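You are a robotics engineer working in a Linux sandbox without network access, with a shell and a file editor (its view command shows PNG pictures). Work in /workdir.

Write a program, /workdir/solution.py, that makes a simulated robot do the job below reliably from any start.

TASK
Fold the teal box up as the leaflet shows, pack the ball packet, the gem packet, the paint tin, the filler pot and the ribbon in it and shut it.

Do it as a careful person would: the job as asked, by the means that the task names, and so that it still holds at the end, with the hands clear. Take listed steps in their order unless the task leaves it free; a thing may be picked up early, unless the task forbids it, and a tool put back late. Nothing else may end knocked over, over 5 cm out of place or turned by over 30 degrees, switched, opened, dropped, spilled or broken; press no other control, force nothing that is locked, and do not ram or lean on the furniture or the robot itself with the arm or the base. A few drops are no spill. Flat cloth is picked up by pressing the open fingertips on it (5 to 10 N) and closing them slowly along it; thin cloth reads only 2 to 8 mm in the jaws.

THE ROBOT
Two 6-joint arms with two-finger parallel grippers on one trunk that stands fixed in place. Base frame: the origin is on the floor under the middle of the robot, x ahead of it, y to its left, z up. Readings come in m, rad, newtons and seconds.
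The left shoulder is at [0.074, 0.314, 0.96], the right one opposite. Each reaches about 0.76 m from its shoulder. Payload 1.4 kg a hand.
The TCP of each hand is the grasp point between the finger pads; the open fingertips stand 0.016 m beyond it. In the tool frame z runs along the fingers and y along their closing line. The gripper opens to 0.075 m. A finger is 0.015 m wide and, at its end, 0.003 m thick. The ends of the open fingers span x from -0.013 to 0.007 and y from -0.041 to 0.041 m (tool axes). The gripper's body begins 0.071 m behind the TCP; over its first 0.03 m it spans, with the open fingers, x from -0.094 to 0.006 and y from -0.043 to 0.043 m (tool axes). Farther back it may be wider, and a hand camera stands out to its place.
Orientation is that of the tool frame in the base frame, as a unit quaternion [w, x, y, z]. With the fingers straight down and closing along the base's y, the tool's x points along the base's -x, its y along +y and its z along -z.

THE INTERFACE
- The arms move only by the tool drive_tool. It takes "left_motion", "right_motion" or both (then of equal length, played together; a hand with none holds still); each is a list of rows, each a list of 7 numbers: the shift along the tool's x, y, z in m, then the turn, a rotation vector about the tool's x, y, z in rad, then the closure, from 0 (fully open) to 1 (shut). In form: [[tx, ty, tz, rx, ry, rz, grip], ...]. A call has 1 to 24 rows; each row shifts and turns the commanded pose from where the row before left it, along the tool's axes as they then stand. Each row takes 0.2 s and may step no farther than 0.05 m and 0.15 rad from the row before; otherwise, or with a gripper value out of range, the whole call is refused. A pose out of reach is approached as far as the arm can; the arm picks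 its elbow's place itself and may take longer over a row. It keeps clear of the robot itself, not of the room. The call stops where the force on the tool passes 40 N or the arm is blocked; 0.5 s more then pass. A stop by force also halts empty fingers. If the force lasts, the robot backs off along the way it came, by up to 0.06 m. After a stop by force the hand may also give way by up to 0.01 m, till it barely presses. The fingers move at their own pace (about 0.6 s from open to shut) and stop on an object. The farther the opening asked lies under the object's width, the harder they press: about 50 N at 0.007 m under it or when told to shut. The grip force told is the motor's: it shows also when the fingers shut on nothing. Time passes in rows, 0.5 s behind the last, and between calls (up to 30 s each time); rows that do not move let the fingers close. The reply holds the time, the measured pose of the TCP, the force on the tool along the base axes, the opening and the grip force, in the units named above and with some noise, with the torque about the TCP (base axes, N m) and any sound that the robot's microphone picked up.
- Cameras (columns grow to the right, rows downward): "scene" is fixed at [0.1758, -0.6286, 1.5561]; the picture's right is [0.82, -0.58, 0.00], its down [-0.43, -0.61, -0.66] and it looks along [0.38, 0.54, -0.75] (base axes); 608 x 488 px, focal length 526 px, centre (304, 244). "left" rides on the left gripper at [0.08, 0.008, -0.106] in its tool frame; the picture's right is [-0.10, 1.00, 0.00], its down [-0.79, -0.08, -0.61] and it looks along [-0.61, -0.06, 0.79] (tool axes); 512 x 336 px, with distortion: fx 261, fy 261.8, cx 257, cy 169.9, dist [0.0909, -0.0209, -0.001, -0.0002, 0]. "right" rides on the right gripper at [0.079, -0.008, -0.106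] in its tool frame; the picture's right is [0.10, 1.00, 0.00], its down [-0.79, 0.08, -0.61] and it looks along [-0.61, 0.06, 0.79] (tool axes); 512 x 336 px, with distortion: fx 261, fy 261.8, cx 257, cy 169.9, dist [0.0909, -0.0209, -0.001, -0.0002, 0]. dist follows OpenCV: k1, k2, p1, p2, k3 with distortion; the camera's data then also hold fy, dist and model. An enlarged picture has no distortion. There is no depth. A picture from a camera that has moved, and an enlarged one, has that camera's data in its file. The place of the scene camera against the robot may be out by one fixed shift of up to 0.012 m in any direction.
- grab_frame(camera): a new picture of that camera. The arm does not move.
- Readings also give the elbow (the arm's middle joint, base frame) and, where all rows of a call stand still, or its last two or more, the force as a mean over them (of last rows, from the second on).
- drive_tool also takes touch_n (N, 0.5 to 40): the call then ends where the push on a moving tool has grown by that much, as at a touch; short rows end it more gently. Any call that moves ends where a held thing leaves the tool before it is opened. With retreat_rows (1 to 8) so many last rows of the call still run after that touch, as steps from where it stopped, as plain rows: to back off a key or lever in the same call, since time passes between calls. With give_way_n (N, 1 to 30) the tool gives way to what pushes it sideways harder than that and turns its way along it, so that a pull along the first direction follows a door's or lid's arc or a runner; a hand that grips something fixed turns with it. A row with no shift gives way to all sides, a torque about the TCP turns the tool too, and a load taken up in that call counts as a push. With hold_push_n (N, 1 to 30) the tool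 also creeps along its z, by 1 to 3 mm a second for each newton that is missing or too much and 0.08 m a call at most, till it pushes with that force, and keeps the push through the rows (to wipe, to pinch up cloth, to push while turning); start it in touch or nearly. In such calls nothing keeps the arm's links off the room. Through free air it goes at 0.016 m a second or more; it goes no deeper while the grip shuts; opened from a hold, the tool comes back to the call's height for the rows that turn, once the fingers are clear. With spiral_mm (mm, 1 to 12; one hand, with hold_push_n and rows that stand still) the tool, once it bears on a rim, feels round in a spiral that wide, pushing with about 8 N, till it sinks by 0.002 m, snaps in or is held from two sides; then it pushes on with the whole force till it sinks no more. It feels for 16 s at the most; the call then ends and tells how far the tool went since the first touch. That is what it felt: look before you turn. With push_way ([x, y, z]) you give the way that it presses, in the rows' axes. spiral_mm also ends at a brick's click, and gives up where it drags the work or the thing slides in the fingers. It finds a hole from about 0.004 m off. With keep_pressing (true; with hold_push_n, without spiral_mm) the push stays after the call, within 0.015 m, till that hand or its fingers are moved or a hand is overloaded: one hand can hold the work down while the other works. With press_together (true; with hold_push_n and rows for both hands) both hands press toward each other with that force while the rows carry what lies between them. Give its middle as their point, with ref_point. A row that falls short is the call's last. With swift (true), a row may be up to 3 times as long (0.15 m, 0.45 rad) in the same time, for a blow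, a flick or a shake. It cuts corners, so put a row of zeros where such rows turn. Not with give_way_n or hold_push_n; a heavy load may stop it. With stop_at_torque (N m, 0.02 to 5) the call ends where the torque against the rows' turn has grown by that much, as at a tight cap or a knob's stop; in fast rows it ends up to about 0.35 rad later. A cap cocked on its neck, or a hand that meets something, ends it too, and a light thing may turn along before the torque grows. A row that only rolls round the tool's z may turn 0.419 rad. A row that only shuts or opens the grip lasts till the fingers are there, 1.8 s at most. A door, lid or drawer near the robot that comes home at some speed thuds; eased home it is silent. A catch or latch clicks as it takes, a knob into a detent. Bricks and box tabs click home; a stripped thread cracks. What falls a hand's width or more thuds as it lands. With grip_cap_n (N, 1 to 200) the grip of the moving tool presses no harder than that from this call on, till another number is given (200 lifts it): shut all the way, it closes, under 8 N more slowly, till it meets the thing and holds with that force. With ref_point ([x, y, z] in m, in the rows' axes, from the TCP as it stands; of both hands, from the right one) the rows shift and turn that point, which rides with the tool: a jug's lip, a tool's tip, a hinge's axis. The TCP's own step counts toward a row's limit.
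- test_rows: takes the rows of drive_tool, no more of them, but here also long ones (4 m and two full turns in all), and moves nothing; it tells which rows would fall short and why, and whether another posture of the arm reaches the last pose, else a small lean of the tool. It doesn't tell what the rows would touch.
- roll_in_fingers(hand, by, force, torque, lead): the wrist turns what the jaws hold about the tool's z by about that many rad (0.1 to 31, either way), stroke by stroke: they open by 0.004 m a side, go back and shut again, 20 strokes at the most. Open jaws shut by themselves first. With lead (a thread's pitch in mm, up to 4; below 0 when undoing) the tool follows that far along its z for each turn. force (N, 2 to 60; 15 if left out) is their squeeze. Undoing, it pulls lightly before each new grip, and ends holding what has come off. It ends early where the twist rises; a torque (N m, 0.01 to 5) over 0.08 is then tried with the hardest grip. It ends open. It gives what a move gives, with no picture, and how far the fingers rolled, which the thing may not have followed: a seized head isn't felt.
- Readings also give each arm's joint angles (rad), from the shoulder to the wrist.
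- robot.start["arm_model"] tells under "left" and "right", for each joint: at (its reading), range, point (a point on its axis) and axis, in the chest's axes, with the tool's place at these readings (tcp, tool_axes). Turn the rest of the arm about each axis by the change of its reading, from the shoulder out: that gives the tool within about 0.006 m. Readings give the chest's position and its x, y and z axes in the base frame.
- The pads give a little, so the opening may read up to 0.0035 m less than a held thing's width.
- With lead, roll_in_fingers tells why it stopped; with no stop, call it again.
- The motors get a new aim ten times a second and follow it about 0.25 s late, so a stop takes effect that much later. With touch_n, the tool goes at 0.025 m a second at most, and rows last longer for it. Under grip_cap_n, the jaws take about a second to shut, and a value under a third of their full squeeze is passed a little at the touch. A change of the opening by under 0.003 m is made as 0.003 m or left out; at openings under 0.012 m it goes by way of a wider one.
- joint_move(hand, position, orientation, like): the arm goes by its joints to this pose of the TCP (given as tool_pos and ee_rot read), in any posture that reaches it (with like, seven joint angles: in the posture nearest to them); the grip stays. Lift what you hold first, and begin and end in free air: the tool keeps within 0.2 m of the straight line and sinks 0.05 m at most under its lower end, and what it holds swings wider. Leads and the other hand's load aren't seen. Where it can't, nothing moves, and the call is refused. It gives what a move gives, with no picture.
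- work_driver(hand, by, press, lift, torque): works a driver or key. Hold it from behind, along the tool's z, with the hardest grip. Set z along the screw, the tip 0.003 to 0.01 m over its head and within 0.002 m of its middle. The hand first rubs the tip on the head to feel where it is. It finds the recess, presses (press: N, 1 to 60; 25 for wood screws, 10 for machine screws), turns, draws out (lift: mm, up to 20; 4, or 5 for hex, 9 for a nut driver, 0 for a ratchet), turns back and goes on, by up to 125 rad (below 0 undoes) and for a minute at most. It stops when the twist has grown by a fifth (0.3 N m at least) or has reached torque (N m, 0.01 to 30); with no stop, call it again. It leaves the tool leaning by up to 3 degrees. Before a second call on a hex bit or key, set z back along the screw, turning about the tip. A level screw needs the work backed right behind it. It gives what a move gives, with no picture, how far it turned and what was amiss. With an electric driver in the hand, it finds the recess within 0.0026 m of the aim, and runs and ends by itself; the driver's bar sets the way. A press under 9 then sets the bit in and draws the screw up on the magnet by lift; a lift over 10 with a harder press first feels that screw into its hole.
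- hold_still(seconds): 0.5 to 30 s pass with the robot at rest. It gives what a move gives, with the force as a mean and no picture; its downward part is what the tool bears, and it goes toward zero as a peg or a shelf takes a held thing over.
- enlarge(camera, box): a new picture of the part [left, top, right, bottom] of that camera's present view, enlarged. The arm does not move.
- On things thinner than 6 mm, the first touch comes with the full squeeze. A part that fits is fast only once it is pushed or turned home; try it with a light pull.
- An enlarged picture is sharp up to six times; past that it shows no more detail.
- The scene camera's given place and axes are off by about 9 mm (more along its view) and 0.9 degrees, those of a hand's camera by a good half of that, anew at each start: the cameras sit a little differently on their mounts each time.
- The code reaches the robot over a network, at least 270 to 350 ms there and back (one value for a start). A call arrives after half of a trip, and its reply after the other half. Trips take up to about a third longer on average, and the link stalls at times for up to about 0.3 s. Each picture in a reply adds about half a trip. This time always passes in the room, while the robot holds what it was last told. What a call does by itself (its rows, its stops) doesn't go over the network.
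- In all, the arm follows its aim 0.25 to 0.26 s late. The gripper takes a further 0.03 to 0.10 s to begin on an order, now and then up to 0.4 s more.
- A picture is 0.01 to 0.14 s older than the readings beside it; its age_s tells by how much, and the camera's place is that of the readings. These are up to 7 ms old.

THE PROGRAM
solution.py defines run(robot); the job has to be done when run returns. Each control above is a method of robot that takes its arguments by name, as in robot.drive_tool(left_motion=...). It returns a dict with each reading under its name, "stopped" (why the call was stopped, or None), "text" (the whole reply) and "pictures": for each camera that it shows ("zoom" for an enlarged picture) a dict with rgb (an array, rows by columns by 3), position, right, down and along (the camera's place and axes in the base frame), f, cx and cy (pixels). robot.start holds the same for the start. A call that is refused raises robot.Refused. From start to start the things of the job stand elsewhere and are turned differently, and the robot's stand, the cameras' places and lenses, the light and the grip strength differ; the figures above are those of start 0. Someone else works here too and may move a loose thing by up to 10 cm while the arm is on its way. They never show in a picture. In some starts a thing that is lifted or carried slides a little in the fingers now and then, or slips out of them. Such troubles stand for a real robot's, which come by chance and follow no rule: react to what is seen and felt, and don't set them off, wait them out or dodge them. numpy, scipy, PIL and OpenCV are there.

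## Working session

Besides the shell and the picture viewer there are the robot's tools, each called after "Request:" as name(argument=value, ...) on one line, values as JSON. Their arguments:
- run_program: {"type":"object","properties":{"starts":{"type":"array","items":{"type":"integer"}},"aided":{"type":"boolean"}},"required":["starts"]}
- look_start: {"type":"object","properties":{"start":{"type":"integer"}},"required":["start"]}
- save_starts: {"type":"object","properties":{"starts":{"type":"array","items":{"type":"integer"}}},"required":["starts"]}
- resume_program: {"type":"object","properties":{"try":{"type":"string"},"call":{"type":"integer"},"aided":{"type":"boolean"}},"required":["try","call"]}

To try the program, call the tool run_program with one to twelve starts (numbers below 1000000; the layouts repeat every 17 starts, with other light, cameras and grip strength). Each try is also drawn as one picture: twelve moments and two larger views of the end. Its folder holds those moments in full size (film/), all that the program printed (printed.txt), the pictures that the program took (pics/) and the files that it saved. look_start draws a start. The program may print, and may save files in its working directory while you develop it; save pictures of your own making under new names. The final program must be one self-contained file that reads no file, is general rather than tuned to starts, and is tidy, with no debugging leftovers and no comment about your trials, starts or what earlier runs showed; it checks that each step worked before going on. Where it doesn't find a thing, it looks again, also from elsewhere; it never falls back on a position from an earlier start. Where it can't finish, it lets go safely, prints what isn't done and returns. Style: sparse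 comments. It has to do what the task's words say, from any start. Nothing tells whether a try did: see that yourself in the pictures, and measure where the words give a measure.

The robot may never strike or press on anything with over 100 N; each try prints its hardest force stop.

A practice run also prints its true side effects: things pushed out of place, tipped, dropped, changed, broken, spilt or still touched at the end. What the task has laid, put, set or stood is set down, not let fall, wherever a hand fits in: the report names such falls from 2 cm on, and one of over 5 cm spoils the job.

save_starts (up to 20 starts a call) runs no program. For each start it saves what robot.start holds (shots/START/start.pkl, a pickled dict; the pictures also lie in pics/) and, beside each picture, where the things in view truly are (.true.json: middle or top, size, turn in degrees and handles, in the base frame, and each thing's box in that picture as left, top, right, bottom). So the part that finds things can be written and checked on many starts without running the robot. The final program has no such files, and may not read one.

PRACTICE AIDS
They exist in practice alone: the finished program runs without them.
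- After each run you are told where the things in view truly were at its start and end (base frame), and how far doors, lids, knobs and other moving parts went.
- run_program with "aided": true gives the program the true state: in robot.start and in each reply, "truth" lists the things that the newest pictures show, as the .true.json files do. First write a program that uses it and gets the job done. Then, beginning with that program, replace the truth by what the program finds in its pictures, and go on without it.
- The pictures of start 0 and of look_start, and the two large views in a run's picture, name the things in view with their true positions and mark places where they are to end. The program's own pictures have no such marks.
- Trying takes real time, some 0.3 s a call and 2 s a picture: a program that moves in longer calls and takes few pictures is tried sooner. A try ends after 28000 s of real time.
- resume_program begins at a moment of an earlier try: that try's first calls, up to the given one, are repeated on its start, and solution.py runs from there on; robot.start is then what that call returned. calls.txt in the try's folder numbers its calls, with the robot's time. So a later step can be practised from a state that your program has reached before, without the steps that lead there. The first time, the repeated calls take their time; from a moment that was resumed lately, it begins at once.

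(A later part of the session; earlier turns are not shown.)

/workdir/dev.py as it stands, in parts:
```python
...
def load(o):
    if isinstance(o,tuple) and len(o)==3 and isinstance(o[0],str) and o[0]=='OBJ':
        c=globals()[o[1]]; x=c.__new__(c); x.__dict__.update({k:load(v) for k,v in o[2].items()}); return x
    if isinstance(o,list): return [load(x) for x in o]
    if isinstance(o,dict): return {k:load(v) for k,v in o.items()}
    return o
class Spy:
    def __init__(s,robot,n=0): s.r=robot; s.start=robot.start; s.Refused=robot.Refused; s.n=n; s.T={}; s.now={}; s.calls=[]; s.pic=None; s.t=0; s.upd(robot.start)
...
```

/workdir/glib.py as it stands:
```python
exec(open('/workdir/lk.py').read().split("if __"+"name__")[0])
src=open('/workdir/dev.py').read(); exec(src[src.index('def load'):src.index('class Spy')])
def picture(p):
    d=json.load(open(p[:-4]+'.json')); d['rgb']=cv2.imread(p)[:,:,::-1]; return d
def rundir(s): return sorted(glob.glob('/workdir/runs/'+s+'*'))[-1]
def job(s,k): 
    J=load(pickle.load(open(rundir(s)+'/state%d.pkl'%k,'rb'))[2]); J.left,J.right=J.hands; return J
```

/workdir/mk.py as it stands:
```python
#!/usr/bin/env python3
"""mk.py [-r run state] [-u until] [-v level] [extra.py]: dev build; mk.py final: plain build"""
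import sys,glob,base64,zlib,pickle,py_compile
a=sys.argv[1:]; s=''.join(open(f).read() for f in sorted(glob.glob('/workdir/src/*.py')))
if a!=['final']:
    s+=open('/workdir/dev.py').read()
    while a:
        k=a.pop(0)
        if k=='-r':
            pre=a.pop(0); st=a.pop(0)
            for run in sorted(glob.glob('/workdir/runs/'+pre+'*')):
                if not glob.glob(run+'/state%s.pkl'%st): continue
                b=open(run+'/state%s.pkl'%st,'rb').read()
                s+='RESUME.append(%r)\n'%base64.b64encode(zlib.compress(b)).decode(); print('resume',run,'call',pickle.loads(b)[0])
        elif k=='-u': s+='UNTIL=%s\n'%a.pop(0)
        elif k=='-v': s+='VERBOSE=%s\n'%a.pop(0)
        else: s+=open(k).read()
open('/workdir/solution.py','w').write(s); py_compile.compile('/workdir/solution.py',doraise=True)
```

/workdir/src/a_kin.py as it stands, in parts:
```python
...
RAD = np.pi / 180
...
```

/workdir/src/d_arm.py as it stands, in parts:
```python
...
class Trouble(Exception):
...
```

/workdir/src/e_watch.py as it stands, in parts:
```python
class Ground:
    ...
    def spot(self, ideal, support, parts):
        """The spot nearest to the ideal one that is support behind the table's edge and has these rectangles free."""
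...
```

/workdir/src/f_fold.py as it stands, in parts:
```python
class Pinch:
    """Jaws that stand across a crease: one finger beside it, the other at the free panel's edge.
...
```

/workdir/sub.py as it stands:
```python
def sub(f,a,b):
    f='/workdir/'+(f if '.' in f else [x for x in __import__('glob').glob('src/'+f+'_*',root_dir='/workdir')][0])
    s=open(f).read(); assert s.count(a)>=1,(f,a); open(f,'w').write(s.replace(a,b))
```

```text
truly, at the start (base frame, m): teal box middle [0.358, -0.183, 0.741], turned 176.0 degrees; ball packet middle [0.39, 0.312, 0.758], turned 5.0 degrees; teal box inside top [0.358, -0.185, 0.743], turned 176.0 degrees; gem packet middle [0.437, 0.236, 0.757], turned 5.0 degrees; paint tin middle [0.365, 0.146, 0.758], turned 5.0 degrees; filler pot middle [0.444, 0.153, 0.758], turned 5.0 degrees; ribbon middle [0.357, 0.229, 0.757], turned 5.0 degrees; supplies board middle [0.396, 0.244, 0.758], turned 5.0 degrees; teal box front wall middle [0.365, -0.07, 0.741], turned to -0.0 degrees (shut 90.0, open 0.0); teal box right front ear middle [0.257, -0.064, 0.741], turned to -0.0 degrees (shut 90.0, open 0.0); teal box wall top middle [0.367, -0.04, 0.741], turned to -0.0 degrees (shut 90.0, open 0.0); teal box inner wall middle [0.369, -0.011, 0.741], turned to -0.0 degrees (shut 90.0, open 0.0); teal box right side middle [0.25, -0.176, 0.741], turned to -0.0 degrees (shut 90.0, open 0.0); teal box left front ear middle [0.473, -0.078, 0.741], turned to -0.0 degrees (shut 90.0, open 0.0); teal box left side middle [0.466, -0.19, 0.741], turned to -0.0 degrees (shut 90.0, open 0.0); teal box back wall middle [0.351, -0.296, 0.741], turned to -0.0 degrees (shut 90.0, open 0.0)
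truly, at the end (base frame, m): teal box middle [0.374, -0.163, 0.742], turned 179.0 degrees; ball packet middle [0.39, 0.312, 0.758], turned 5.0 degrees; teal box inside top [0.374, -0.164, 0.743], turned 179.0 degrees; gem packet middle [0.437, 0.236, 0.757], turned 5.0 degrees; paint tin middle [0.365, 0.146, 0.758], turned 5.0 degrees; filler pot middle [0.444, 0.153, 0.758], turned 5.0 degrees; ribbon middle [0.357, 0.229, 0.757], turned 5.0 degrees; teal box left side middle [0.461, -0.164, 0.768], turned to 78.3 degrees (shut 90.0, open 0.0); teal box left back ear middle [0.459, -0.277, 0.767], turned to -1.4 degrees (shut 90.0, open 0.0); teal box left front ear middle [0.464, -0.052, 0.767], turned to -1.3 degrees (shut 90.0, open 0.0); teal box back wall middle [0.371, -0.276, 0.742], turned to -0.0 degrees (shut 90.0, open 0.0); leaflet middle [0.66, -0.096, 0.873], turned -94.0 degrees; teal box front wall middle [0.376, -0.049, 0.742], turned to 0.2 degrees (shut 90.0, open 0.0); teal box wall top middle [0.377, -0.02, 0.742], turned to -0.1 degrees (shut 90.0, open 0.0); teal box right side middle [0.284, -0.161, 0.767], turned to 72.4 degrees (shut 90.0, open 0.0); teal box inner wall middle [0.377, 0.01, 0.742], turned to -0.0 degrees (shut 90.0, open 0.0)
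truly, parts that move: teal box front wall turns from 90 (shut) to 0 (open) degrees: -0 at the start, -0 to 1.9 on the way, 0.2 at the end; teal box right front ear turns from 90 (shut) to 0 (open) degrees: -0 at the start, -0 to -0 on the way, 0 at the end; teal box wall top turns from 90 (shut) to 0 (open) degrees: -0 at the start, -0.1 to -0 on the way, -0.1 at the end; teal box inner wall turns from 90 (shut) to 0 (open) degrees: -0 at the start, -0 to -0 on the way, -0 at the end; teal box right side turns from 90 (shut) to 0 (open) degrees: -0 at the start, -0 to 124.4 on the way, 72.4 at the end; teal box left front ear turns from 90 (shut) to 0 (open) degrees: -0 at the start, -2.5 to -0 on the way, -1.3 at the end; teal box left side turns from 90 (shut) to 0 (open) degrees: -0 at the start, -0 to 132.4 on the way, 78.3 at the end; teal box back wall turns from 90 (shut) to 0 (open) degrees: -0 at the start, -0.1 to 2.3 on the way, -0 at the end

start 44: the program ran to its end; ended at 368 s after 181 calls; force stops 0; side effects: none; picture: runs/078_start44/film.png
truly, at the start (base frame, m): teal box middle [0.379, -0.173, 0.741], turned -162.0 degrees; ball packet middle [0.435, 0.218, 0.758], turned 98.0 degrees; teal box inside top [0.379, -0.175, 0.743], turned -162.0 degrees; gem packet middle [0.508, 0.269, 0.757], turned 98.0 degrees; paint tin middle [0.602, 0.202, 0.758], turned 98.0 degrees; filler pot middle [0.59, 0.281, 0.758], turned 98.0 degrees; ribbon middle [0.52, 0.19, 0.757], turned 98.0 degrees; teal box right front ear middle [0.241, -0.1, 0.741], turned to -0.0 degrees (shut 90.0, open 0.0); teal box wall top middle [0.334, -0.037, 0.741], turned to -0.0 degrees (shut 90.0, open 0.0); teal box front wall middle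 [0.343, -0.066, 0.741], turned to -0.0 degrees (shut 90.0, open 0.0); teal box inner wall middle [0.324, -0.009, 0.741], turned to -0.0 degrees (shut 90.0, open 0.0); teal box right side middle [0.276, -0.207, 0.741], turned to -0.0 degrees (shut 90.0, open 0.0); teal box left front ear middle [0.446, -0.032, 0.741], turned to -0.0 degrees (shut 90.0, open 0.0); teal box left side middle [0.481, -0.139, 0.741], turned to -0.0 degrees (shut 90.0, open 0.0); teal box right back ear middle [0.311, -0.314, 0.741], turned to 0.0 degrees (shut 90.0, open 0.0); teal box back wall middle [0.414, -0.281, 0.741], turned to -0.0 degrees (shut 90.0, open 0.0)
truly, at the end (base frame, m): teal box middle [0.408, -0.173, 0.742], turned 180.0 degrees; ball packet middle [0.435, 0.218, 0.758], turned 98.0 degrees; teal box inside top [0.408, -0.175, 0.743], turned 180.0 degrees; gem packet middle [0.508, 0.269, 0.757], turned 98.0 degrees; filler pot middle [0.59, 0.281, 0.758], turned 98.0 degrees; ribbon middle [0.52, 0.19, 0.757], turned 98.0 degrees; teal box left side middle [0.493, -0.173, 0.768], turned to 82.4 degrees (shut 90.0, open 0.0); teal box left back ear middle [0.493, -0.286, 0.768], turned to -1.3 degrees (shut 90.0, open 0.0); teal box left front ear middle [0.494, -0.061, 0.768], turned to -1.4 degrees (shut 90.0, open 0.0); leaflet middle [0.682, -0.174, 0.873], turned -85.0 degrees; teal box back wall middle [0.407, -0.286, 0.742], turned to -0.2 degrees (shut 90.0, open 0.0); teal box front wall middle [0.409, -0.06, 0.742], turned to 0.1 degrees (shut 90.0, open 0.0); teal box wall top middle [0.409, -0.03, 0.742], turned to -0.1 degrees (shut 90.0, open 0.0); teal box right side middle [0.319, -0.172, 0.767], turned to 74.0 degrees (shut 90.0, open 0.0);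 teal box inner wall middle [0.409, 0.0, 0.742], turned to -0.0 degrees (shut 90.0, open 0.0); teal box right back ear middle [0.318, -0.285, 0.767], turned to 0.1 degrees (shut 90.0, open 0.0)
truly, parts that move: teal box right front ear turns from 90 (shut) to 0 (open) degrees: -0 at the start, -0 to -0 on the way, 0 at the end; teal box wall top turns from 90 (shut) to 0 (open) degrees: -0 at the start, -0.1 to -0 on the way, -0.1 at the end; teal box front wall turns from 90 (shut) to 0 (open) degrees: -0 at the start, -0 to 1.7 on the way, 0.1 at the end; teal box inner wall turns from 90 (shut) to 0 (open) degrees: -0 at the start, -0 to -0 on the way, -0 at the end; teal box right side turns from 90 (shut) to 0 (open) degrees: -0 at the start, -0 to 127.4 on the way, 74 at the end; teal box left front ear turns from 90 (shut) to 0 (open) degrees: -0 at the start, -7.3 to -0 on the way, -1.4 at the end; teal box left side turns from 90 (shut) to 0 (open) degrees: -0 at the start, -0 to 139.7 on the way, 82.4 at the end; teal box right back ear turns from 90 (shut) to 0 (open) degrees: 0 at the start, 0 to 0.2 on the way, 0.1 at the end

start 26: the program ran to its end; ended at 327 s after 167 calls; force stops 0; side effects: none; picture: runs/078_start26/film.png
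truly, at the start (base frame, m): teal box middle [0.48, -0.189, 0.741], turned 168.0 degrees; ball packet middle [0.686, 0.229, 0.758], turned -77.0 degrees; teal box inside top [0.48, -0.191, 0.743], turned 168.0 degrees; gem packet middle [0.617, 0.171, 0.757], turned -77.0 degrees; paint tin middle [0.518, 0.23, 0.758], turned -77.0 degrees; filler pot middle [0.537, 0.152, 0.758], turned -77.0 degrees; ribbon middle [0.599, 0.249, 0.757], turned -77.0 degrees; teal box right side middle [0.374, -0.167, 0.741], turned to -0.0 degrees (shut 90.0, open 0.0); teal box right front ear middle [0.397, -0.057, 0.741], turned to -0.0 degrees (shut 90.0, open 0.0); teal box right back ear middle [0.351, -0.278, 0.741], turned to 0.0 degrees (shut 90.0, open 0.0); teal box front wall middle [0.503, -0.078, 0.741], turned to -0.0 degrees (shut 90.0, open 0.0); teal box wall top middle [0.509, -0.049, 0.741], turned to -0.0 degrees (shut 90.0, open 0.0); teal box back wall middle [0.457, -0.3, 0.741], turned to -0.0 degrees (shut 90.0, open 0.0); teal box inner wall middle [0.515, -0.02, 0.741], turned to -0.0 degrees (shut 90.0, open 0.0); teal box right lid wing middle [0.339, -0.39, 0.741], turned to 0.0 degrees (shut 90.0, open 0.0); teal box left side middle [0.586, -0.211, 0.741], turned to -0.0 degrees (shut 90.0, open 0.0)
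truly, at the end (base frame, m): teal box middle [0.403, -0.165, 0.742], turned -180.0 degrees; ball packet middle [0.686, 0.229, 0.758], turned -77.0 degrees; teal box inside top [0.403, -0.166, 0.743], turned -180.0 degrees; gem packet middle [0.617, 0.171, 0.757], turned -77.0 degrees; paint tin middle [0.518, 0.23, 0.758], turned -77.0 degrees; filler pot middle [0.537, 0.152, 0.758], turned -77.0 degrees; ribbon middle [0.599, 0.249, 0.757], turned -77.0 degrees; teal box right side middle [0.311, -0.165, 0.766], turned to 67.2 degrees (shut 90.0, open 0.0); teal box right back ear middle [0.311, -0.278, 0.766], turned to -0.0 degrees (shut 90.0, open 0.0); teal box right front ear middle [0.31, -0.053, 0.766], turned to -0.0 degrees (shut 90.0, open 0.0); teal box back wall middle [0.403, -0.278, 0.742], turned to -0.1 degrees (shut 90.0, open 0.0); teal box front wall middle [0.402, -0.051, 0.742], turned to 0.1 degrees (shut 90.0, open 0.0); teal box left side middle [0.486, -0.164, 0.768], turned to 85.8 degrees (shut 90.0, open 0.0); teal box wall top middle [0.402, -0.022, 0.742], turned to 0.0 degrees (shut 90.0, open 0.0); teal box left back ear middle [0.491, -0.277, 0.768], turned to -8.3 degrees (shut 90.0, open 0.0); teal box left front ear middle [0.49, -0.052, 0.768], turned to -8.1 degrees (shut 90.0, open 0.0)
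truly, parts that move: teal box right side turns from 90 (shut) to 0 (open) degrees: -0 at the start, -0 to 116.4 on the way, 67.2 at the end; teal box right front ear turns from 90 (shut) to 0 (open) degrees: -0 at the start, -0 to -0 on the way, -0 at the end; teal box right back ear turns from 90 (shut) to 0 (open) degrees: 0 at the start, 0 to 0 on the way, -0 at the end; teal box front wall turns from 90 (shut) to 0 (open) degrees: -0 at the start, -0 to 0.1 on the way, 0.1 at the end; teal box wall top turns from 90 (shut) to 0 (open) degrees: -0 at the start, -0 to -0 on the way, 0 at the end; teal box back wall turns from 90 (shut) to 0 (open) degrees: -0 at the start, -0.1 to 0.4 on the way, -0.1 at the end; teal box inner wall turns from 90 (shut) to 0 (open) degrees: -0 at the start, -0 to -0 on the way, 0 at the end; teal box right lid wing turns from 90 (shut) to 0 (open) degrees: 0 at the start, 0 to 0.1 on the way, 0.1 at the end
```

```bash
cd /workdir && python3 /tmp/rl.py 078 far near
```

```text
far 24
78_26 #116 x404 1->3 lean37  57.1/6 56.8/20 46.5/0
78_26 #133 x403 3->22 lean37  56.8/8 54.8/11 53.1/13 51.5/13 51.5/22 47.2/16
78_27 #46 x376 0->4 lean37  57.5/7 57.1/20 48.8/0
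78_27 #63 x374 4->6 lean37  56.4/7 56.3/21 47.8/0
78_27 #80 x369 6->22 lean37  55.1/11 53.6/14 52.0/14 50.7/15 49.0/12
78_29 #113 x414 1->19 lean37  54.0/11 51.5/9 49.7/13 49.7/24 47.9/16
78_30 #96 x403 0->18 lean37  54.6/10 51.4/6 50.0/14 49.8/24 48.5/17
78_31 #46 x400 -0->4 lean37  57.2/8 56.8/24 48.8/0
78_31 #63 x399 4->17 lean38  52.0/23 52.0/22 48.8/12
78_32 #44 x351 0->3 lean37  56.9/8 56.7/21 48.4/0
78_32 #61 x349 3->20 lean37  54.6/11 52.8/12 51.0/11 49.9/16 47.3/15
78_33 #97 x404 1->3 lean37  56.4/10 56.1/19 45.8/0
78_33 #114 x400 3->17 lean37  56.1/11 54.5/13 54.5/19 49.5/12
78_36 #97 x404 1->3 lean1  52.2/10 50.0/12 50.0/23 40.3/0 39.6/0
78_36 #115 x396 3->22 lean37  54.0/11 51.8/10 50.3/14 48.8/15 46.2/9
78_38 #44 x400 0->9 lean38  55.1/7 54.9/22 47.8/0
78_38 #59 x396 9->23 lean37  55.4/7 55.1/22 49.1/16
78_39 #46 x374 -0->5 lean38  56.2/8 55.9/22 46.7/0
78_39 #61 x373 5->18 lean38  55.1/9 54.7/24 49.0/17
78_43 #99 x407 1->1 lean36  54.4/6 54.0/20 44.4/0
78_43 #116 x403 1->18 lean36  53.3/6 50.7/9 49.2/14 49.2/22 48.8/14
78_44 #45 x372 0->0 lean38  56.1/6 56.1/21 48.6/0
78_44 #62 x371 0->3 lean38  57.6/6 57.3/22 48.6/0
78_44 #79 x368 3->21 lean37  53.7/8 51.0/8 49.5/15 47.4/10
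near 13
78_26 #46 x479 -0->18 lean38  50.2/8 49.5/16 48.5/16
78_27 #130 x401 1->20 lean39  51.3/6 50.7/16 48.5/12
78_29 #44 x499 -0->11 lean32  49.7/8 49.7/24 49.0/14
78_29 #60 x501 11->22 lean32  50.4/5 50.0/26 49.0/12
78_30 #45 x457 0->18 lean37  54.4/8 53.8/22 48.5/12
78_31 #133 x401 2->21 lean39  59.6/6 56.8/8 53.6/6 52.0/16 48.4/13
78_32 #113 x401 2->19 lean38  54.1/5 53.3/14 48.6/16
78_33 #45 x488 -0->17 lean38  54.1/11 53.4/15 48.1/11
78_36 #46 x448 0->15 lean37  53.3/10 52.9/23 49.2/14
78_38 #106 x401 1->19 lean38  52.0/7 49.4/9 49.4/23 48.9/15
78_39 #132 x396 2->19 lean39  57.4/6 54.0/6 50.5/4 49.8/17 49.0/12
78_43 #46 x477 0->18 lean38  51.4/8 50.7/16 49.6/15
78_44 #130 x402 1->19 lean39  54.3/12 53.7/17 48.3/12
```

```bash
cd /workdir && python3 - <<'E'
from sub import sub
sub('f','''        # a roll begins with the outer finger lower by the card's thickness; pressing tilts the wrist away from the robot
        self.upright = 0 if self.way != "roll" else -2 * RAD if crease == "far" else -4 * RAD
''','''        # a roll begins aslant, the outer finger lower by about the card's thickness
        self.upright = -slant * RAD if self.way == "roll" else 0
''')
sub('f','def __init__(self, box, crease, along, cam, goal=150):','def __init__(self, box, crease, along, cam, goal=150, slant=4):')
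sub('f','''            return Pinch(self.box, name, *site)

        for _ in range(12):
''','''            return Pinch(self.box, name, *site, slant=slant)

        for slant in (4, 3, 4, 2.2) * 3:
''')
sub('f','''            wanted *= angle < least
''','''            if self.box.spot[0] < self.ground.edge + 0.015:
                raise Trouble("the box is too near the table's edge")
            wanted *= angle < least
''')
E
./mk.py && cat dev.py | head -70
```

```text
# ---- dev harness
import pickle, io, contextlib, traceback, base64, zlib, time, sys
np.set_printoptions(suppress=True, linewidth=200, precision=1)
TN={'right side':'near','left side':'far','right front ear':'near front ear','left front ear':'far front ear','right back ear':'near back ear','left back ear':'far back ear','front wall':'front','wall top':'top','inner wall':'inner','back wall':'back','lid':'lid','lid flap':'flap','right lid wing':'near wing','left lid wing':'far wing'}
def short(n): return ''.join(w[0] for w in n.split()) if ' ' in n else n
def dump(o):
    if isinstance(o,(Hand,Chain,Box,Ground,Rig)) or type(o).__name__ in('Item',): return ('OBJ',type(o).__name__,{k:dump(v) for k,v in o.__dict__.items() if k not in('robot','left','right')})
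    if isinstance(o,list): return [dump(x) for x in o]
    if isinstance(o,dict): return {k:dump(v) for k,v in o.items()}
    return o
def load(o):
    if isinstance(o,tuple) and len(o)==3 and isinstance(o[0],str) and o[0]=='OBJ':
        c=globals()[o[1]]; x=c.__new__(c); x.__dict__.update({k:load(v) for k,v in o[2].items()}); return x
    if isinstance(o,list): return [load(x) for x in o]
    if isinstance(o,dict): return {k:load(v) for k,v in o.items()}
    return o
class Spy:
    def __init__(s,robot,n=0): s.r=robot; s.start=robot.start; s.Refused=robot.Refused; s.n=n; s.T={}; s.now={}; s.calls=[]; s.pic=None; s.t=0; s.upd(robot.start)
    def upd(s,r):
        if 'truth' in r: s.now={t['name']:t for t in r['truth']}; s.T.update(s.now)
        s.t=r.get('t',s.t)
    def folds(s): return {TN[k[9:]]:t['now'] for k,t in s.now.items() if k[9:] in TN}
    def __getattr__(s,name):
        def call(**kw):
            assert s.t<LIMIT,'time limit'; s.n+=1; r=getattr(s.r,name)(**kw); s.upd(r)
            if r.get('pictures'): s.pic=r['pictures']
            odd=[l for l in r.get('text','').split('\n') if l.startswith(('stopped','heard')) or 'out of reach' in l]
            if odd: print('  ! #%d'%s.n,' | '.join(odd).replace('; the commanded pose is now the measured one','')[:220])
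            s.calls.append((s.n,name,kw,{k:v for k,v in r.items() if k not in('pictures','text')}))
            return r
        return call
def state(spy,box=None):
    b=spy.T.get('teal box'); out=''
    if b:
        out='T(%.3f %.3f %.0f%s)'%(*b['centre'][:2],b['yaw']%360-180,' tilt%d'%b['tilt'] if b['tilt'] else '')
        if box: out+=' e(%.0f %.0f %.1f z%.1f)'%((box.spot[0]-b['centre'][0])*1e3,(box.spot[1]-b['centre'][1])*1e3,box.spot[2]/RAD-(b['yaw']%360-180),(box.pose[2,3]-TABLE-CARD/2)*1e3)
    F=spy.folds()
    for n in CREASES:
        t=F.get(n); m=box.fold[n] if box else None
        if box is None:
            if t is not None and abs(t)>3: out+=' %s %.0f'%(short(n),t)
        elif (t is not None and abs(t-m)>3) or n in state.watch: out+=' %s %.0f/%s'%(short(n),m,'%.0f'%t if t is not None else '?')
    return out
state.watch=()
LOOKS=[]; _find=find_box
def find_box(box,view,unsure=None,*a,**kw):
    t0=time.process_time(); fit=_find(box,view,unsure,*a,**kw); spy=JOB.robot; state.watch=tuple(unsure or ())
    cam=list(spy.pic)[0]; ok=fit.good and all(fit.shows(c) for c in unsure or ())
    if VERBOSE>1 or not ok or unsure: print(' look #%d %s n%d %.2f%s'%(spy.n,cam[0],fit.count,fit.share,'' if ok else ' BAD' if not fit.good else ' UNSHOWN'),state(spy,fit.box))
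    pic=dict(spy.pic[cam]); pic['rgb']=cv2.imencode('.png',np.asarray(pic['rgb'],'u1'))[1]
    LOOKS.append(dict(n=spy.n,cam=cam,pic=pic,pose=view.pose,box=(box.pose,box.fold),unsure=unsure,a=a,kw=kw,fit=(fit.box.pose,fit.box.fold,fit.count,fit.share,ok),truth=dict(spy.now),T=dict(spy.T)))
    return fit
def say(*a):
    print('  #%d'%JOB.robot.n,*[round(x,4) if isinstance(x,float) else x for x in a],re.sub(r' (front 90|near 89|far 89|nfe 90|ffe 90|near 90|far 90)','',state(JOB.robot)))
_cal=Hand.calibrate
def cal(self,s,spot,lee):
    r=_cal(self,s,spot,lee)
    if len(s)>4: print(' cal',self.name,len(s),'miss',r[1]*1e3,'dq',self.errors[:6]/RAD,'base',self.errors[6:9]*1e3,'cam',self.errors[9:12]*1e3)
    return r
Hand.calibrate=cal
def traced(cls,*names):
    for n in names:
        def f(self,*a,_f=getattr(cls,n),_n=n,**k):
            r=_f(self,*a,**k); say(_n); return r
        setattr(cls,n,f)
traced(Builder,'lock_tabs'); traced(Closer,'prop')
def rel(spy,name):
    b=spy.T.get('teal box'); t=spy.now.get(name)
```

```bash
cd /workdir && sed -n 70,200p dev.py; cat > /tmp/ed.py <<'E'
import glob,pickle
out=[]
for run in sorted(glob.glob('/workdir/runs/07[4-8]*')):
    try: s=pickle.load(open(run+'/state1.pkl','rb'))
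    except Exception: continue
    d=[x for x in s if isinstance(x,(tuple,dict)) ]
    def find(o,k):
        if isinstance(o,dict):
            if k in o: return o[k]
            for v in o.values():
                r=find(v,k)
                if r is not None: return r
        elif isinstance(o,(tuple,list)):
            for v in o:
                r=find(v,k)
                if r is not None: return r
    out.append((int(run.split('start')[1])%17,round(find(s,'edge'),3),round(find(find(s,'box'),'pose')[0,3],3)))
for l in range(17): print(l,[(e,x) for k,e,x in out if k==l])
E
python3 /tmp/ed.py
```

```text
    b=spy.T.get('teal box'); t=spy.now.get(name)
    if not b or not t: return ''
    p=rot(-Z*(b['yaw']-180)*RAD)@(np.array(t['centre'])-b['centre'])
    return 'true in box (%.0f %.0f %.0f) yaw %.0f tilt %d'%(*p*1e3,(t['yaw']-b['yaw']+90)%180-90,t['tilt'])
_spot=Packer.spot_item; ITEMLOOKS=[]
def spot_item(self,item,view,near,span):
    ok=_spot(self,item,view,near,span); spy=self.robot; t=spy.now.get(item.name)
    if not ok: print('  #%d no %s (span %.2f)'%(spy.n,item.name,span)) if span<.1 or item.pose is not None else 0
    elif item.name in self.seats: print('  #%d %s %.2f seat'%(spy.n,item.name,item.score),(self.seats[item.name][:2,3]*1e3).round(),rel(spy,item.name))
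    elif span<.1 or t and np.linalg.norm(item.pose[:2,3]-t['centre'][:2])>.03: print('  #%d %s %.2f z%.0f'%(spy.n,item.name,item.score,item.pose[2,3]*1e3-740),((item.pose[:2,3]-t['centre'][:2])*1e3).round() if t else item.pose[:2,3]*1e3)
    return ok
Packer.spot_item=spot_item
LIMIT=3000
VERBOSE=1; RESUME=[]; UNTIL=99; HOOK=None
def run(robot):
    global JOB
    with open('out.txt','w') as o, contextlib.redirect_stdout(o):
        try:
            if RESUME:
                C=[pickle.loads(zlib.decompress(base64.b64decode(r))) for r in RESUME]; C=[(n,k,load(d)) for n,k,d in C]
                n,k,JOB=min(C,key=lambda c:sum(np.linalg.norm(h.read[:3,3]-robot.start[h.name+'_tool_pos']) for h in c[2].hands)); JOB.robot=Spy(robot,n); JOB.left,JOB.right=JOB.hands; JOB.__dict__.setdefault('rivals',[]); JOB.__dict__.setdefault('home',None)
            else: k=0; JOB=Job(Spy(robot))
            spy=JOB.robot; steps=JOB.steps()
            if HOOK: HOOK(JOB)
            for i in range(k,min(UNTIL,len(steps))):
                print('==',i,steps[i][0],'#%d t=%.0f'%(spy.n,spy.t)); ok=JOB.attempt(*steps[i])
                if i==0: print('edge',JOB.ground.edge,np.round(JOB.flat_spot(),3).tolist(),np.round(JOB.tray_spot(),3).tolist())
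                if not ok: print('GAVE UP'); break
                pickle.dump((spy.n,i+1,dump(JOB)),open('state%d.pkl'%(i+1),'wb'))
            else:
                if UNTIL>len(steps): JOB.withdraw()
            print('== end #%d t=%.0f'%(spy.n,spy.t),state(spy))
        except Exception: traceback.print_exc(file=o)
        pickle.dump(LOOKS,open('looks.pkl','wb')); pickle.dump(JOB.robot.calls,open('calls.pkl','wb'))
0 [(np.float64(0.343), np.float64(0.505)), (np.float64(0.343), np.float64(0.505)), (np.float64(0.338), np.float64(0.504)), (np.float64(0.343), np.float64(0.505)), (np.float64(0.343), np.float64(0.505)), (np.float64(0.338), np.float64(0.503))]
1 [(np.float64(0.213), np.float64(0.395)), (np.float64(0.208), np.float64(0.393))]
2 [(np.float64(0.278), np.float64(0.446)), (np.float64(0.278), np.float64(0.445)), (np.float64(0.278), np.float64(0.445)), (np.float64(0.278), np.float64(0.445))]
3 [(np.float64(0.203), np.float64(0.427)), (np.float64(0.203), np.float64(0.427)), (np.float64(0.208), np.float64(0.43))]
4 [(np.float64(0.243), np.float64(0.394)), (np.float64(0.248), np.float64(0.399)), (np.float64(0.248), np.float64(0.398))]
5 [(np.float64(0.208), np.float64(0.366)), (np.float64(0.208), np.float64(0.366)), (np.float64(0.208), np.float64(0.371)), (np.float64(0.213), np.float64(0.371))]
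6 [(np.float64(0.213), np.float64(0.377)), (np.float64(0.213), np.float64(0.378)), (np.float64(0.213), np.float64(0.38))]
7 [(np.float64(0.193), np.float64(0.396)), (np.float64(0.198), np.float64(0.4))]
8 [(np.float64(0.238), np.float64(0.452)), (np.float64(0.238), np.float64(0.452))]
9 [(np.float64(0.293), np.float64(0.476)), (np.float64(0.293), np.float64(0.475)), (np.float64(0.293), np.float64(0.475)), (np.float64(0.293), np.float64(0.476)), (np.float64(0.293), np.float64(0.474))]
10 [(np.float64(0.198), np.float64(0.375)), (np.float64(0.198), np.float64(0.375)), (np.float64(0.198), np.float64(0.375)), (np.float64(0.193), np.float64(0.371))]
11 [(np.float64(0.152), np.float64(0.355)), (np.float64(0.152), np.float64(0.351))]
12 [(np.float64(0.338), np.float64(0.497)), (np.float64(0.338), np.float64(0.496)), (np.float64(0.333), np.float64(0.493)), (np.float64(0.338), np.float64(0.497))]
13 [(np.float64(0.238), np.float64(0.454)), (np.float64(0.238), np.float64(0.454)), (np.float64(0.238), np.float64(0.454))]
14 [(np.float64(0.198), np.float64(0.398)), (np.float64(0.198), np.float64(0.398)), (np.float64(0.198), np.float64(0.398)), (np.float64(0.198), np.float64(0.398)), (np.float64(0.198), np.float64(0.398))]
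15 [(np.float64(0.183), np.float64(0.35)), (np.float64(0.183), np.float64(0.35)), (np.float64(0.183), np.float64(0.35)), (np.float64(0.183), np.float64(0.35))]
16 [(np.float64(0.283), np.float64(0.485)), (np.float64(0.283), np.float64(0.485)), (np.float64(0.283), np.float64(0.481)), (np.float64(0.283), np.float64(0.485))]
```

Request:
run_program(starts=[17,34,27,32,52,53,54,55,56,45,46,48], aided=true)

```text
start 17: the program ran to its end; ended at 1738 s after 769 calls; force stops 0; side effects: none; picture: runs/079_start17/film.png
truly, at the start (base frame, m): teal box middle [0.507, -0.121, 0.741], turned 179.0 degrees; ball packet middle [0.527, 0.318, 0.758], turned 34.0 degrees; teal box inside top [0.507, -0.123, 0.743], turned 179.0 degrees; gem packet middle [0.605, 0.275, 0.757], turned 34.0 degrees; paint tin middle [0.586, 0.161, 0.758], turned 34.0 degrees; filler pot middle [0.652, 0.206, 0.758], turned 34.0 degrees; ribbon middle [0.539, 0.23, 0.757], turned 34.0 degrees; teal box right front ear middle [0.401, -0.007, 0.741], turned to -0.0 degrees (shut 90.0, open 0.0); teal box right side middle [0.399, -0.119, 0.741], turned to -0.0 degrees (shut 90.0, open 0.0); teal box right back ear middle [0.397, -0.232, 0.741], turned to 0.0 degrees (shut 90.0, open 0.0); teal box front wall middle [0.509, -0.008, 0.741], turned to -0.0 degrees (shut 90.0, open 0.0); teal box wall top middle [0.509, 0.022, 0.741], turned to -0.0 degrees (shut 90.0, open 0.0); teal box inner wall middle [0.51, 0.051, 0.741], turned to -0.0 degrees (shut 90.0, open 0.0); supplies board middle [0.565, 0.262, 0.758], turned 34.0 degrees; teal box back wall middle [0.505, -0.235, 0.741], turned to -0.0 degrees (shut 90.0, open 0.0); teal box right lid wing middle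 [0.405, -0.344, 0.741], turned to 0.0 degrees (shut 90.0, open 0.0)
truly, at the end (base frame, m): teal box middle [0.422, -0.016, 0.741], turned -180.0 degrees; ball packet middle [0.459, 0.014, 0.753], turned 0.0 degrees; teal box inside top [0.423, -0.018, 0.743], turned -180.0 degrees; gem packet middle [0.574, 0.301, 0.765], turned 27.0 degrees; paint tin middle [0.586, 0.161, 0.758], turned 34.0 degrees; filler pot middle [0.652, 0.206, 0.758], turned 34.0 degrees; ribbon middle [0.539, 0.23, 0.757], turned 34.0 degrees; teal box lid flap middle [0.425, -0.327, 0.762], turned to 68.2 degrees (shut 90.0, open 0.0); teal box right lid wing middle [0.348, -0.242, 0.762], turned to 91.9 degrees (shut 90.0, open 0.0); teal box lid middle [0.424, -0.238, 0.742], turned to -0.5 degrees (shut 90.0, open 0.0); teal box left lid wing middle [0.501, -0.241, 0.762], turned to 89.3 degrees (shut 90.0, open 0.0); supplies board middle [0.565, 0.262, 0.758], turned 34.0 degrees; teal box right back ear middle [0.371, -0.101, 0.767], turned to 87.2 degrees (shut 90.0, open 0.0); teal box back wall middle [0.423, -0.13, 0.742], turned to 0.4 degrees (shut 90.0, open 0.0)
truly, parts that move: teal box right front ear turns from 90 (shut) to 0 (open) degrees: -0 at the start, -8.6 to 131.2 on the way, 89.6 at the end; teal box right side turns from 90 (shut) to 0 (open) degrees: -0 at the start, -0 to 138.8 on the way, 91.1 at the end; teal box right back ear turns from 90 (shut) to 0 (open) degrees: 0 at the start, -8.6 to 148.1 on the way, 87.2 at the end; teal box front wall turns from 90 (shut) to 0 (open) degrees: -0 at the start, -2 to 90.5 on the way, 89.5 at the end; teal box wall top turns from 90 (shut) to 0 (open) degrees: -0 at the start, -0.1 to 97.8 on the way,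 81.5 at the end; teal box inner wall turns from 90 (shut) to 0 (open) degrees: -0 at the start, -0 to 101.1 on the way, 97.6 at the end; teal box back wall turns from 90 (shut) to 0 (open) degrees: -0 at the start, -0.4 to 88.8 on the way, 0.4 at the end; teal box right lid wing turns from 90 (shut) to 0 (open) degrees: 0 at the start, 0 to 154.7 on the way, 91.9 at the end

start 34: the program ran to its end; ended at 1672 s after 771 calls; force stops 0; side effects: none; picture: runs/079_start34/film.png
truly, at the start (base frame, m): teal box middle [0.507, -0.121, 0.741], turned 179.0 degrees; ball packet middle [0.526, 0.318, 0.758], turned 34.0 degrees; teal box inside top [0.507, -0.123, 0.743], turned 179.0 degrees; gem packet middle [0.605, 0.275, 0.757], turned 34.0 degrees; paint tin middle [0.586, 0.161, 0.758], turned 34.0 degrees; filler pot middle [0.652, 0.206, 0.758], turned 34.0 degrees; ribbon middle [0.539, 0.23, 0.757], turned 34.0 degrees; teal box right side middle [0.399, -0.119, 0.741], turned to -0.0 degrees (shut 90.0, open 0.0); teal box right front ear middle [0.401, -0.007, 0.741], turned to -0.0 degrees (shut 90.0, open 0.0); teal box right back ear middle [0.397, -0.232, 0.741], turned to 0.0 degrees (shut 90.0, open 0.0); teal box front wall middle [0.509, -0.008, 0.741], turned to -0.0 degrees (shut 90.0, open 0.0); teal box wall top middle [0.509, 0.022, 0.741], turned to -0.0 degrees (shut 90.0, open 0.0); teal box inner wall middle [0.51, 0.051, 0.741], turned to -0.0 degrees (shut 90.0, open 0.0); teal box back wall middle [0.505, -0.234, 0.741], turned to -0.0 degrees (shut 90.0, open 0.0); supplies board middle [0.565, 0.262, 0.758], turned 34.0 degrees; teal box right lid wing middle [0.406, -0.344, 0.741], turned to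 0.0 degrees (shut 90.0, open 0.0)
truly, at the end (base frame, m): teal box middle [0.418, -0.022, 0.741], turned -177.0 degrees; ball packet middle [0.453, 0.009, 0.753], turned 2.0 degrees; teal box inside top [0.418, -0.023, 0.743], turned -177.0 degrees; gem packet middle [0.379, -0.026, 0.752], turned 2.0 degrees; paint tin middle [0.387, 0.014, 0.753], turned -39.0 degrees; filler pot middle [0.399, -0.08, 0.753], turned -38.0 degrees; ribbon middle [0.447, -0.041, 0.752], turned -70.0 degrees; supplies board middle [0.565, 0.262, 0.758], turned 34.0 degrees; teal box right back ear middle [0.369, -0.107, 0.768], turned to 89.5 degrees (shut 90.0, open 0.0); teal box back wall middle [0.422, -0.109, 0.768], turned to 87.7 degrees (shut 90.0, open 0.0)
truly, parts that move: teal box right side turns from 90 (shut) to 0 (open) degrees: -0 at the start, -0 to 139.1 on the way, 89.8 at the end; teal box right front ear turns from 90 (shut) to 0 (open) degrees: -0 at the start, -9.2 to 131 on the way, 89.6 at the end; teal box right back ear turns from 90 (shut) to 0 (open) degrees: 0 at the start, -9.2 to 148.6 on the way, 89.5 at the end; teal box front wall turns from 90 (shut) to 0 (open) degrees: -0 at the start, -2.8 to 90.5 on the way, 89.5 at the end; teal box wall top turns from 90 (shut) to 0 (open) degrees: -0 at the start, -0.1 to 97.4 on the way, 81.2 at the end; teal box inner wall turns from 90 (shut) to 0 (open) degrees: -0 at the start, -0 to 105.8 on the way, 98 at the end; teal box back wall turns from 90 (shut) to 0 (open) degrees: -0 at the start, -0.8 to 88.2 on the way, 87.7 at the end; teal box right lid wing turns from 90 (shut) to 0 (open) degrees: 0 at the start, 0 to 157.2 on the way, 92.4 at the end

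start 27: the program ran to its end; ended at 1813 s after 867 calls; force stops 0; side effects: none; picture: runs/079_start27/film.png
truly, at the start (base frame, m): teal box middle [0.379, -0.173, 0.741], turned -162.0 degrees; ball packet middle [0.435, 0.218, 0.758], turned 98.0 degrees; teal box inside top [0.379, -0.175, 0.743], turned -162.0 degrees; gem packet middle [0.508, 0.269, 0.757], turned 98.0 degrees; paint tin middle [0.602, 0.201, 0.758], turned 98.0 degrees; filler pot middle [0.591, 0.28, 0.758], turned 98.0 degrees; ribbon middle [0.52, 0.19, 0.757], turned 98.0 degrees; teal box front wall middle [0.343, -0.066, 0.741], turned to -0.0 degrees (shut 90.0, open 0.0); teal box wall top middle [0.334, -0.037, 0.741], turned to -0.0 degrees (shut 90.0, open 0.0); teal box right front ear middle [0.241, -0.1, 0.741], turned to -0.0 degrees (shut 90.0, open 0.0); teal box inner wall middle [0.324, -0.009, 0.741], turned to -0.0 degrees (shut 90.0, open 0.0); teal box right side middle [0.276, -0.207, 0.741], turned to -0.0 degrees (shut 90.0, open 0.0); teal box left front ear middle [0.446, -0.032, 0.741], turned to -0.0 degrees (shut 90.0, open 0.0); teal box left side middle [0.481, -0.139, 0.741], turned to -0.0 degrees (shut 90.0, open 0.0); teal box back wall middle [0.414, -0.281, 0.741], turned to -0.0 degrees (shut 90.0, open 0.0); teal box right back ear middle [0.311, -0.314, 0.741], turned to 0.0 degrees (shut 90.0, open 0.0)
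truly, at the end (base frame, m): teal box middle [0.39, -0.039, 0.741], turned -179.0 degrees; ball packet middle [0.431, -0.013, 0.753], turned -179.0 degrees; teal box inside top [0.39, -0.041, 0.743], turned -179.0 degrees; gem packet middle [0.354, -0.045, 0.752], turned -179.0 degrees; paint tin middle [0.36, 0.0, 0.753], turned 25.0 degrees; filler pot middle [0.37, -0.094, 0.753], turned 11.0 degrees; ribbon middle [0.416, -0.06, 0.752], turned 10.0 degrees; supplies board middle [0.502, 0.227, 0.758], turned 98.0 degrees; teal box right back ear middle [0.339, -0.123, 0.768], turned to 89.5 degrees (shut 90.0, open 0.0); teal box back wall middle [0.392, -0.127, 0.768], turned to 87.7 degrees (shut 90.0, open 0.0); teal box left back ear middle [0.444, -0.121, 0.768], turned to 89.5 degrees (shut 90.0, open 0.0)
truly, parts that move: teal box front wall turns from 90 (shut) to 0 (open) degrees: -0 at the start, -3.9 to 90.5 on the way, 89.5 at the end; teal box wall top turns from 90 (shut) to 0 (open) degrees: -0 at the start, -0.1 to 98.8 on the way, 80.5 at the end; teal box right front ear turns from 90 (shut) to 0 (open) degrees: -0 at the start, -1 to 130.7 on the way, 89.6 at the end; teal box inner wall turns from 90 (shut) to 0 (open) degrees: -0 at the start, -0 to 101.9 on the way, 98.6 at the end; teal box right side turns from 90 (shut) to 0 (open) degrees: -0 at the start, -0 to 130.8 on the way, 89.5 at the end; teal box left front ear turns from 90 (shut) to 0 (open) degrees: -0 at the start, -6.7 to 130.9 on the way, 89.6 at the end; teal box left side turns from 90 (shut) to 0 (open) degrees: -0 at the start, -0 to 139.2 on the way, 88.8 at the end; teal box back wall turns from 90 (shut) to 0 (open) degrees: -0 at the start, -1.1 to 88.4 on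 the way, 87.7 at the end

start 32: the program ran to its end; ended at 2006 s after 947 calls; force stops 1, the hardest at 40 N; side effects: none; picture: runs/079_start32/film.png
truly, at the start (base frame, m): teal box middle [0.363, -0.133, 0.741], turned -164.0 degrees; ball packet middle [0.441, 0.253, 0.758], turned 125.0 degrees; teal box inside top [0.364, -0.134, 0.743], turned -164.0 degrees; gem packet middle [0.483, 0.331, 0.757], turned 125.0 degrees; paint tin middle [0.597, 0.313, 0.758], turned 125.0 degrees; filler pot middle [0.551, 0.379, 0.758], turned 125.0 degrees; ribbon middle [0.529, 0.266, 0.757], turned 125.0 degrees; teal box right front ear middle [0.228, -0.054, 0.741], turned to -0.0 degrees (shut 90.0, open 0.0); teal box front wall middle [0.332, -0.024, 0.741], turned to -0.0 degrees (shut 90.0, open 0.0); teal box wall top middle [0.324, 0.005, 0.741], turned to -0.0 degrees (shut 90.0, open 0.0); teal box inner wall middle [0.316, 0.033, 0.741], turned to -0.0 degrees (shut 90.0, open 0.0); supplies board middle [0.496, 0.292, 0.758], turned 125.0 degrees; teal box right side middle [0.259, -0.163, 0.741], turned to -0.0 degrees (shut 90.0, open 0.0); teal box left front ear middle [0.436, 0.005, 0.741], turned to -0.0 degrees (shut 90.0, open 0.0); teal box left side middle [0.467, -0.103, 0.741], turned to -0.0 degrees (shut 90.0, open 0.0); teal box right back ear middle [0.291, -0.271, 0.741], turned to 0.0 degrees (shut 90.0, open 0.0)
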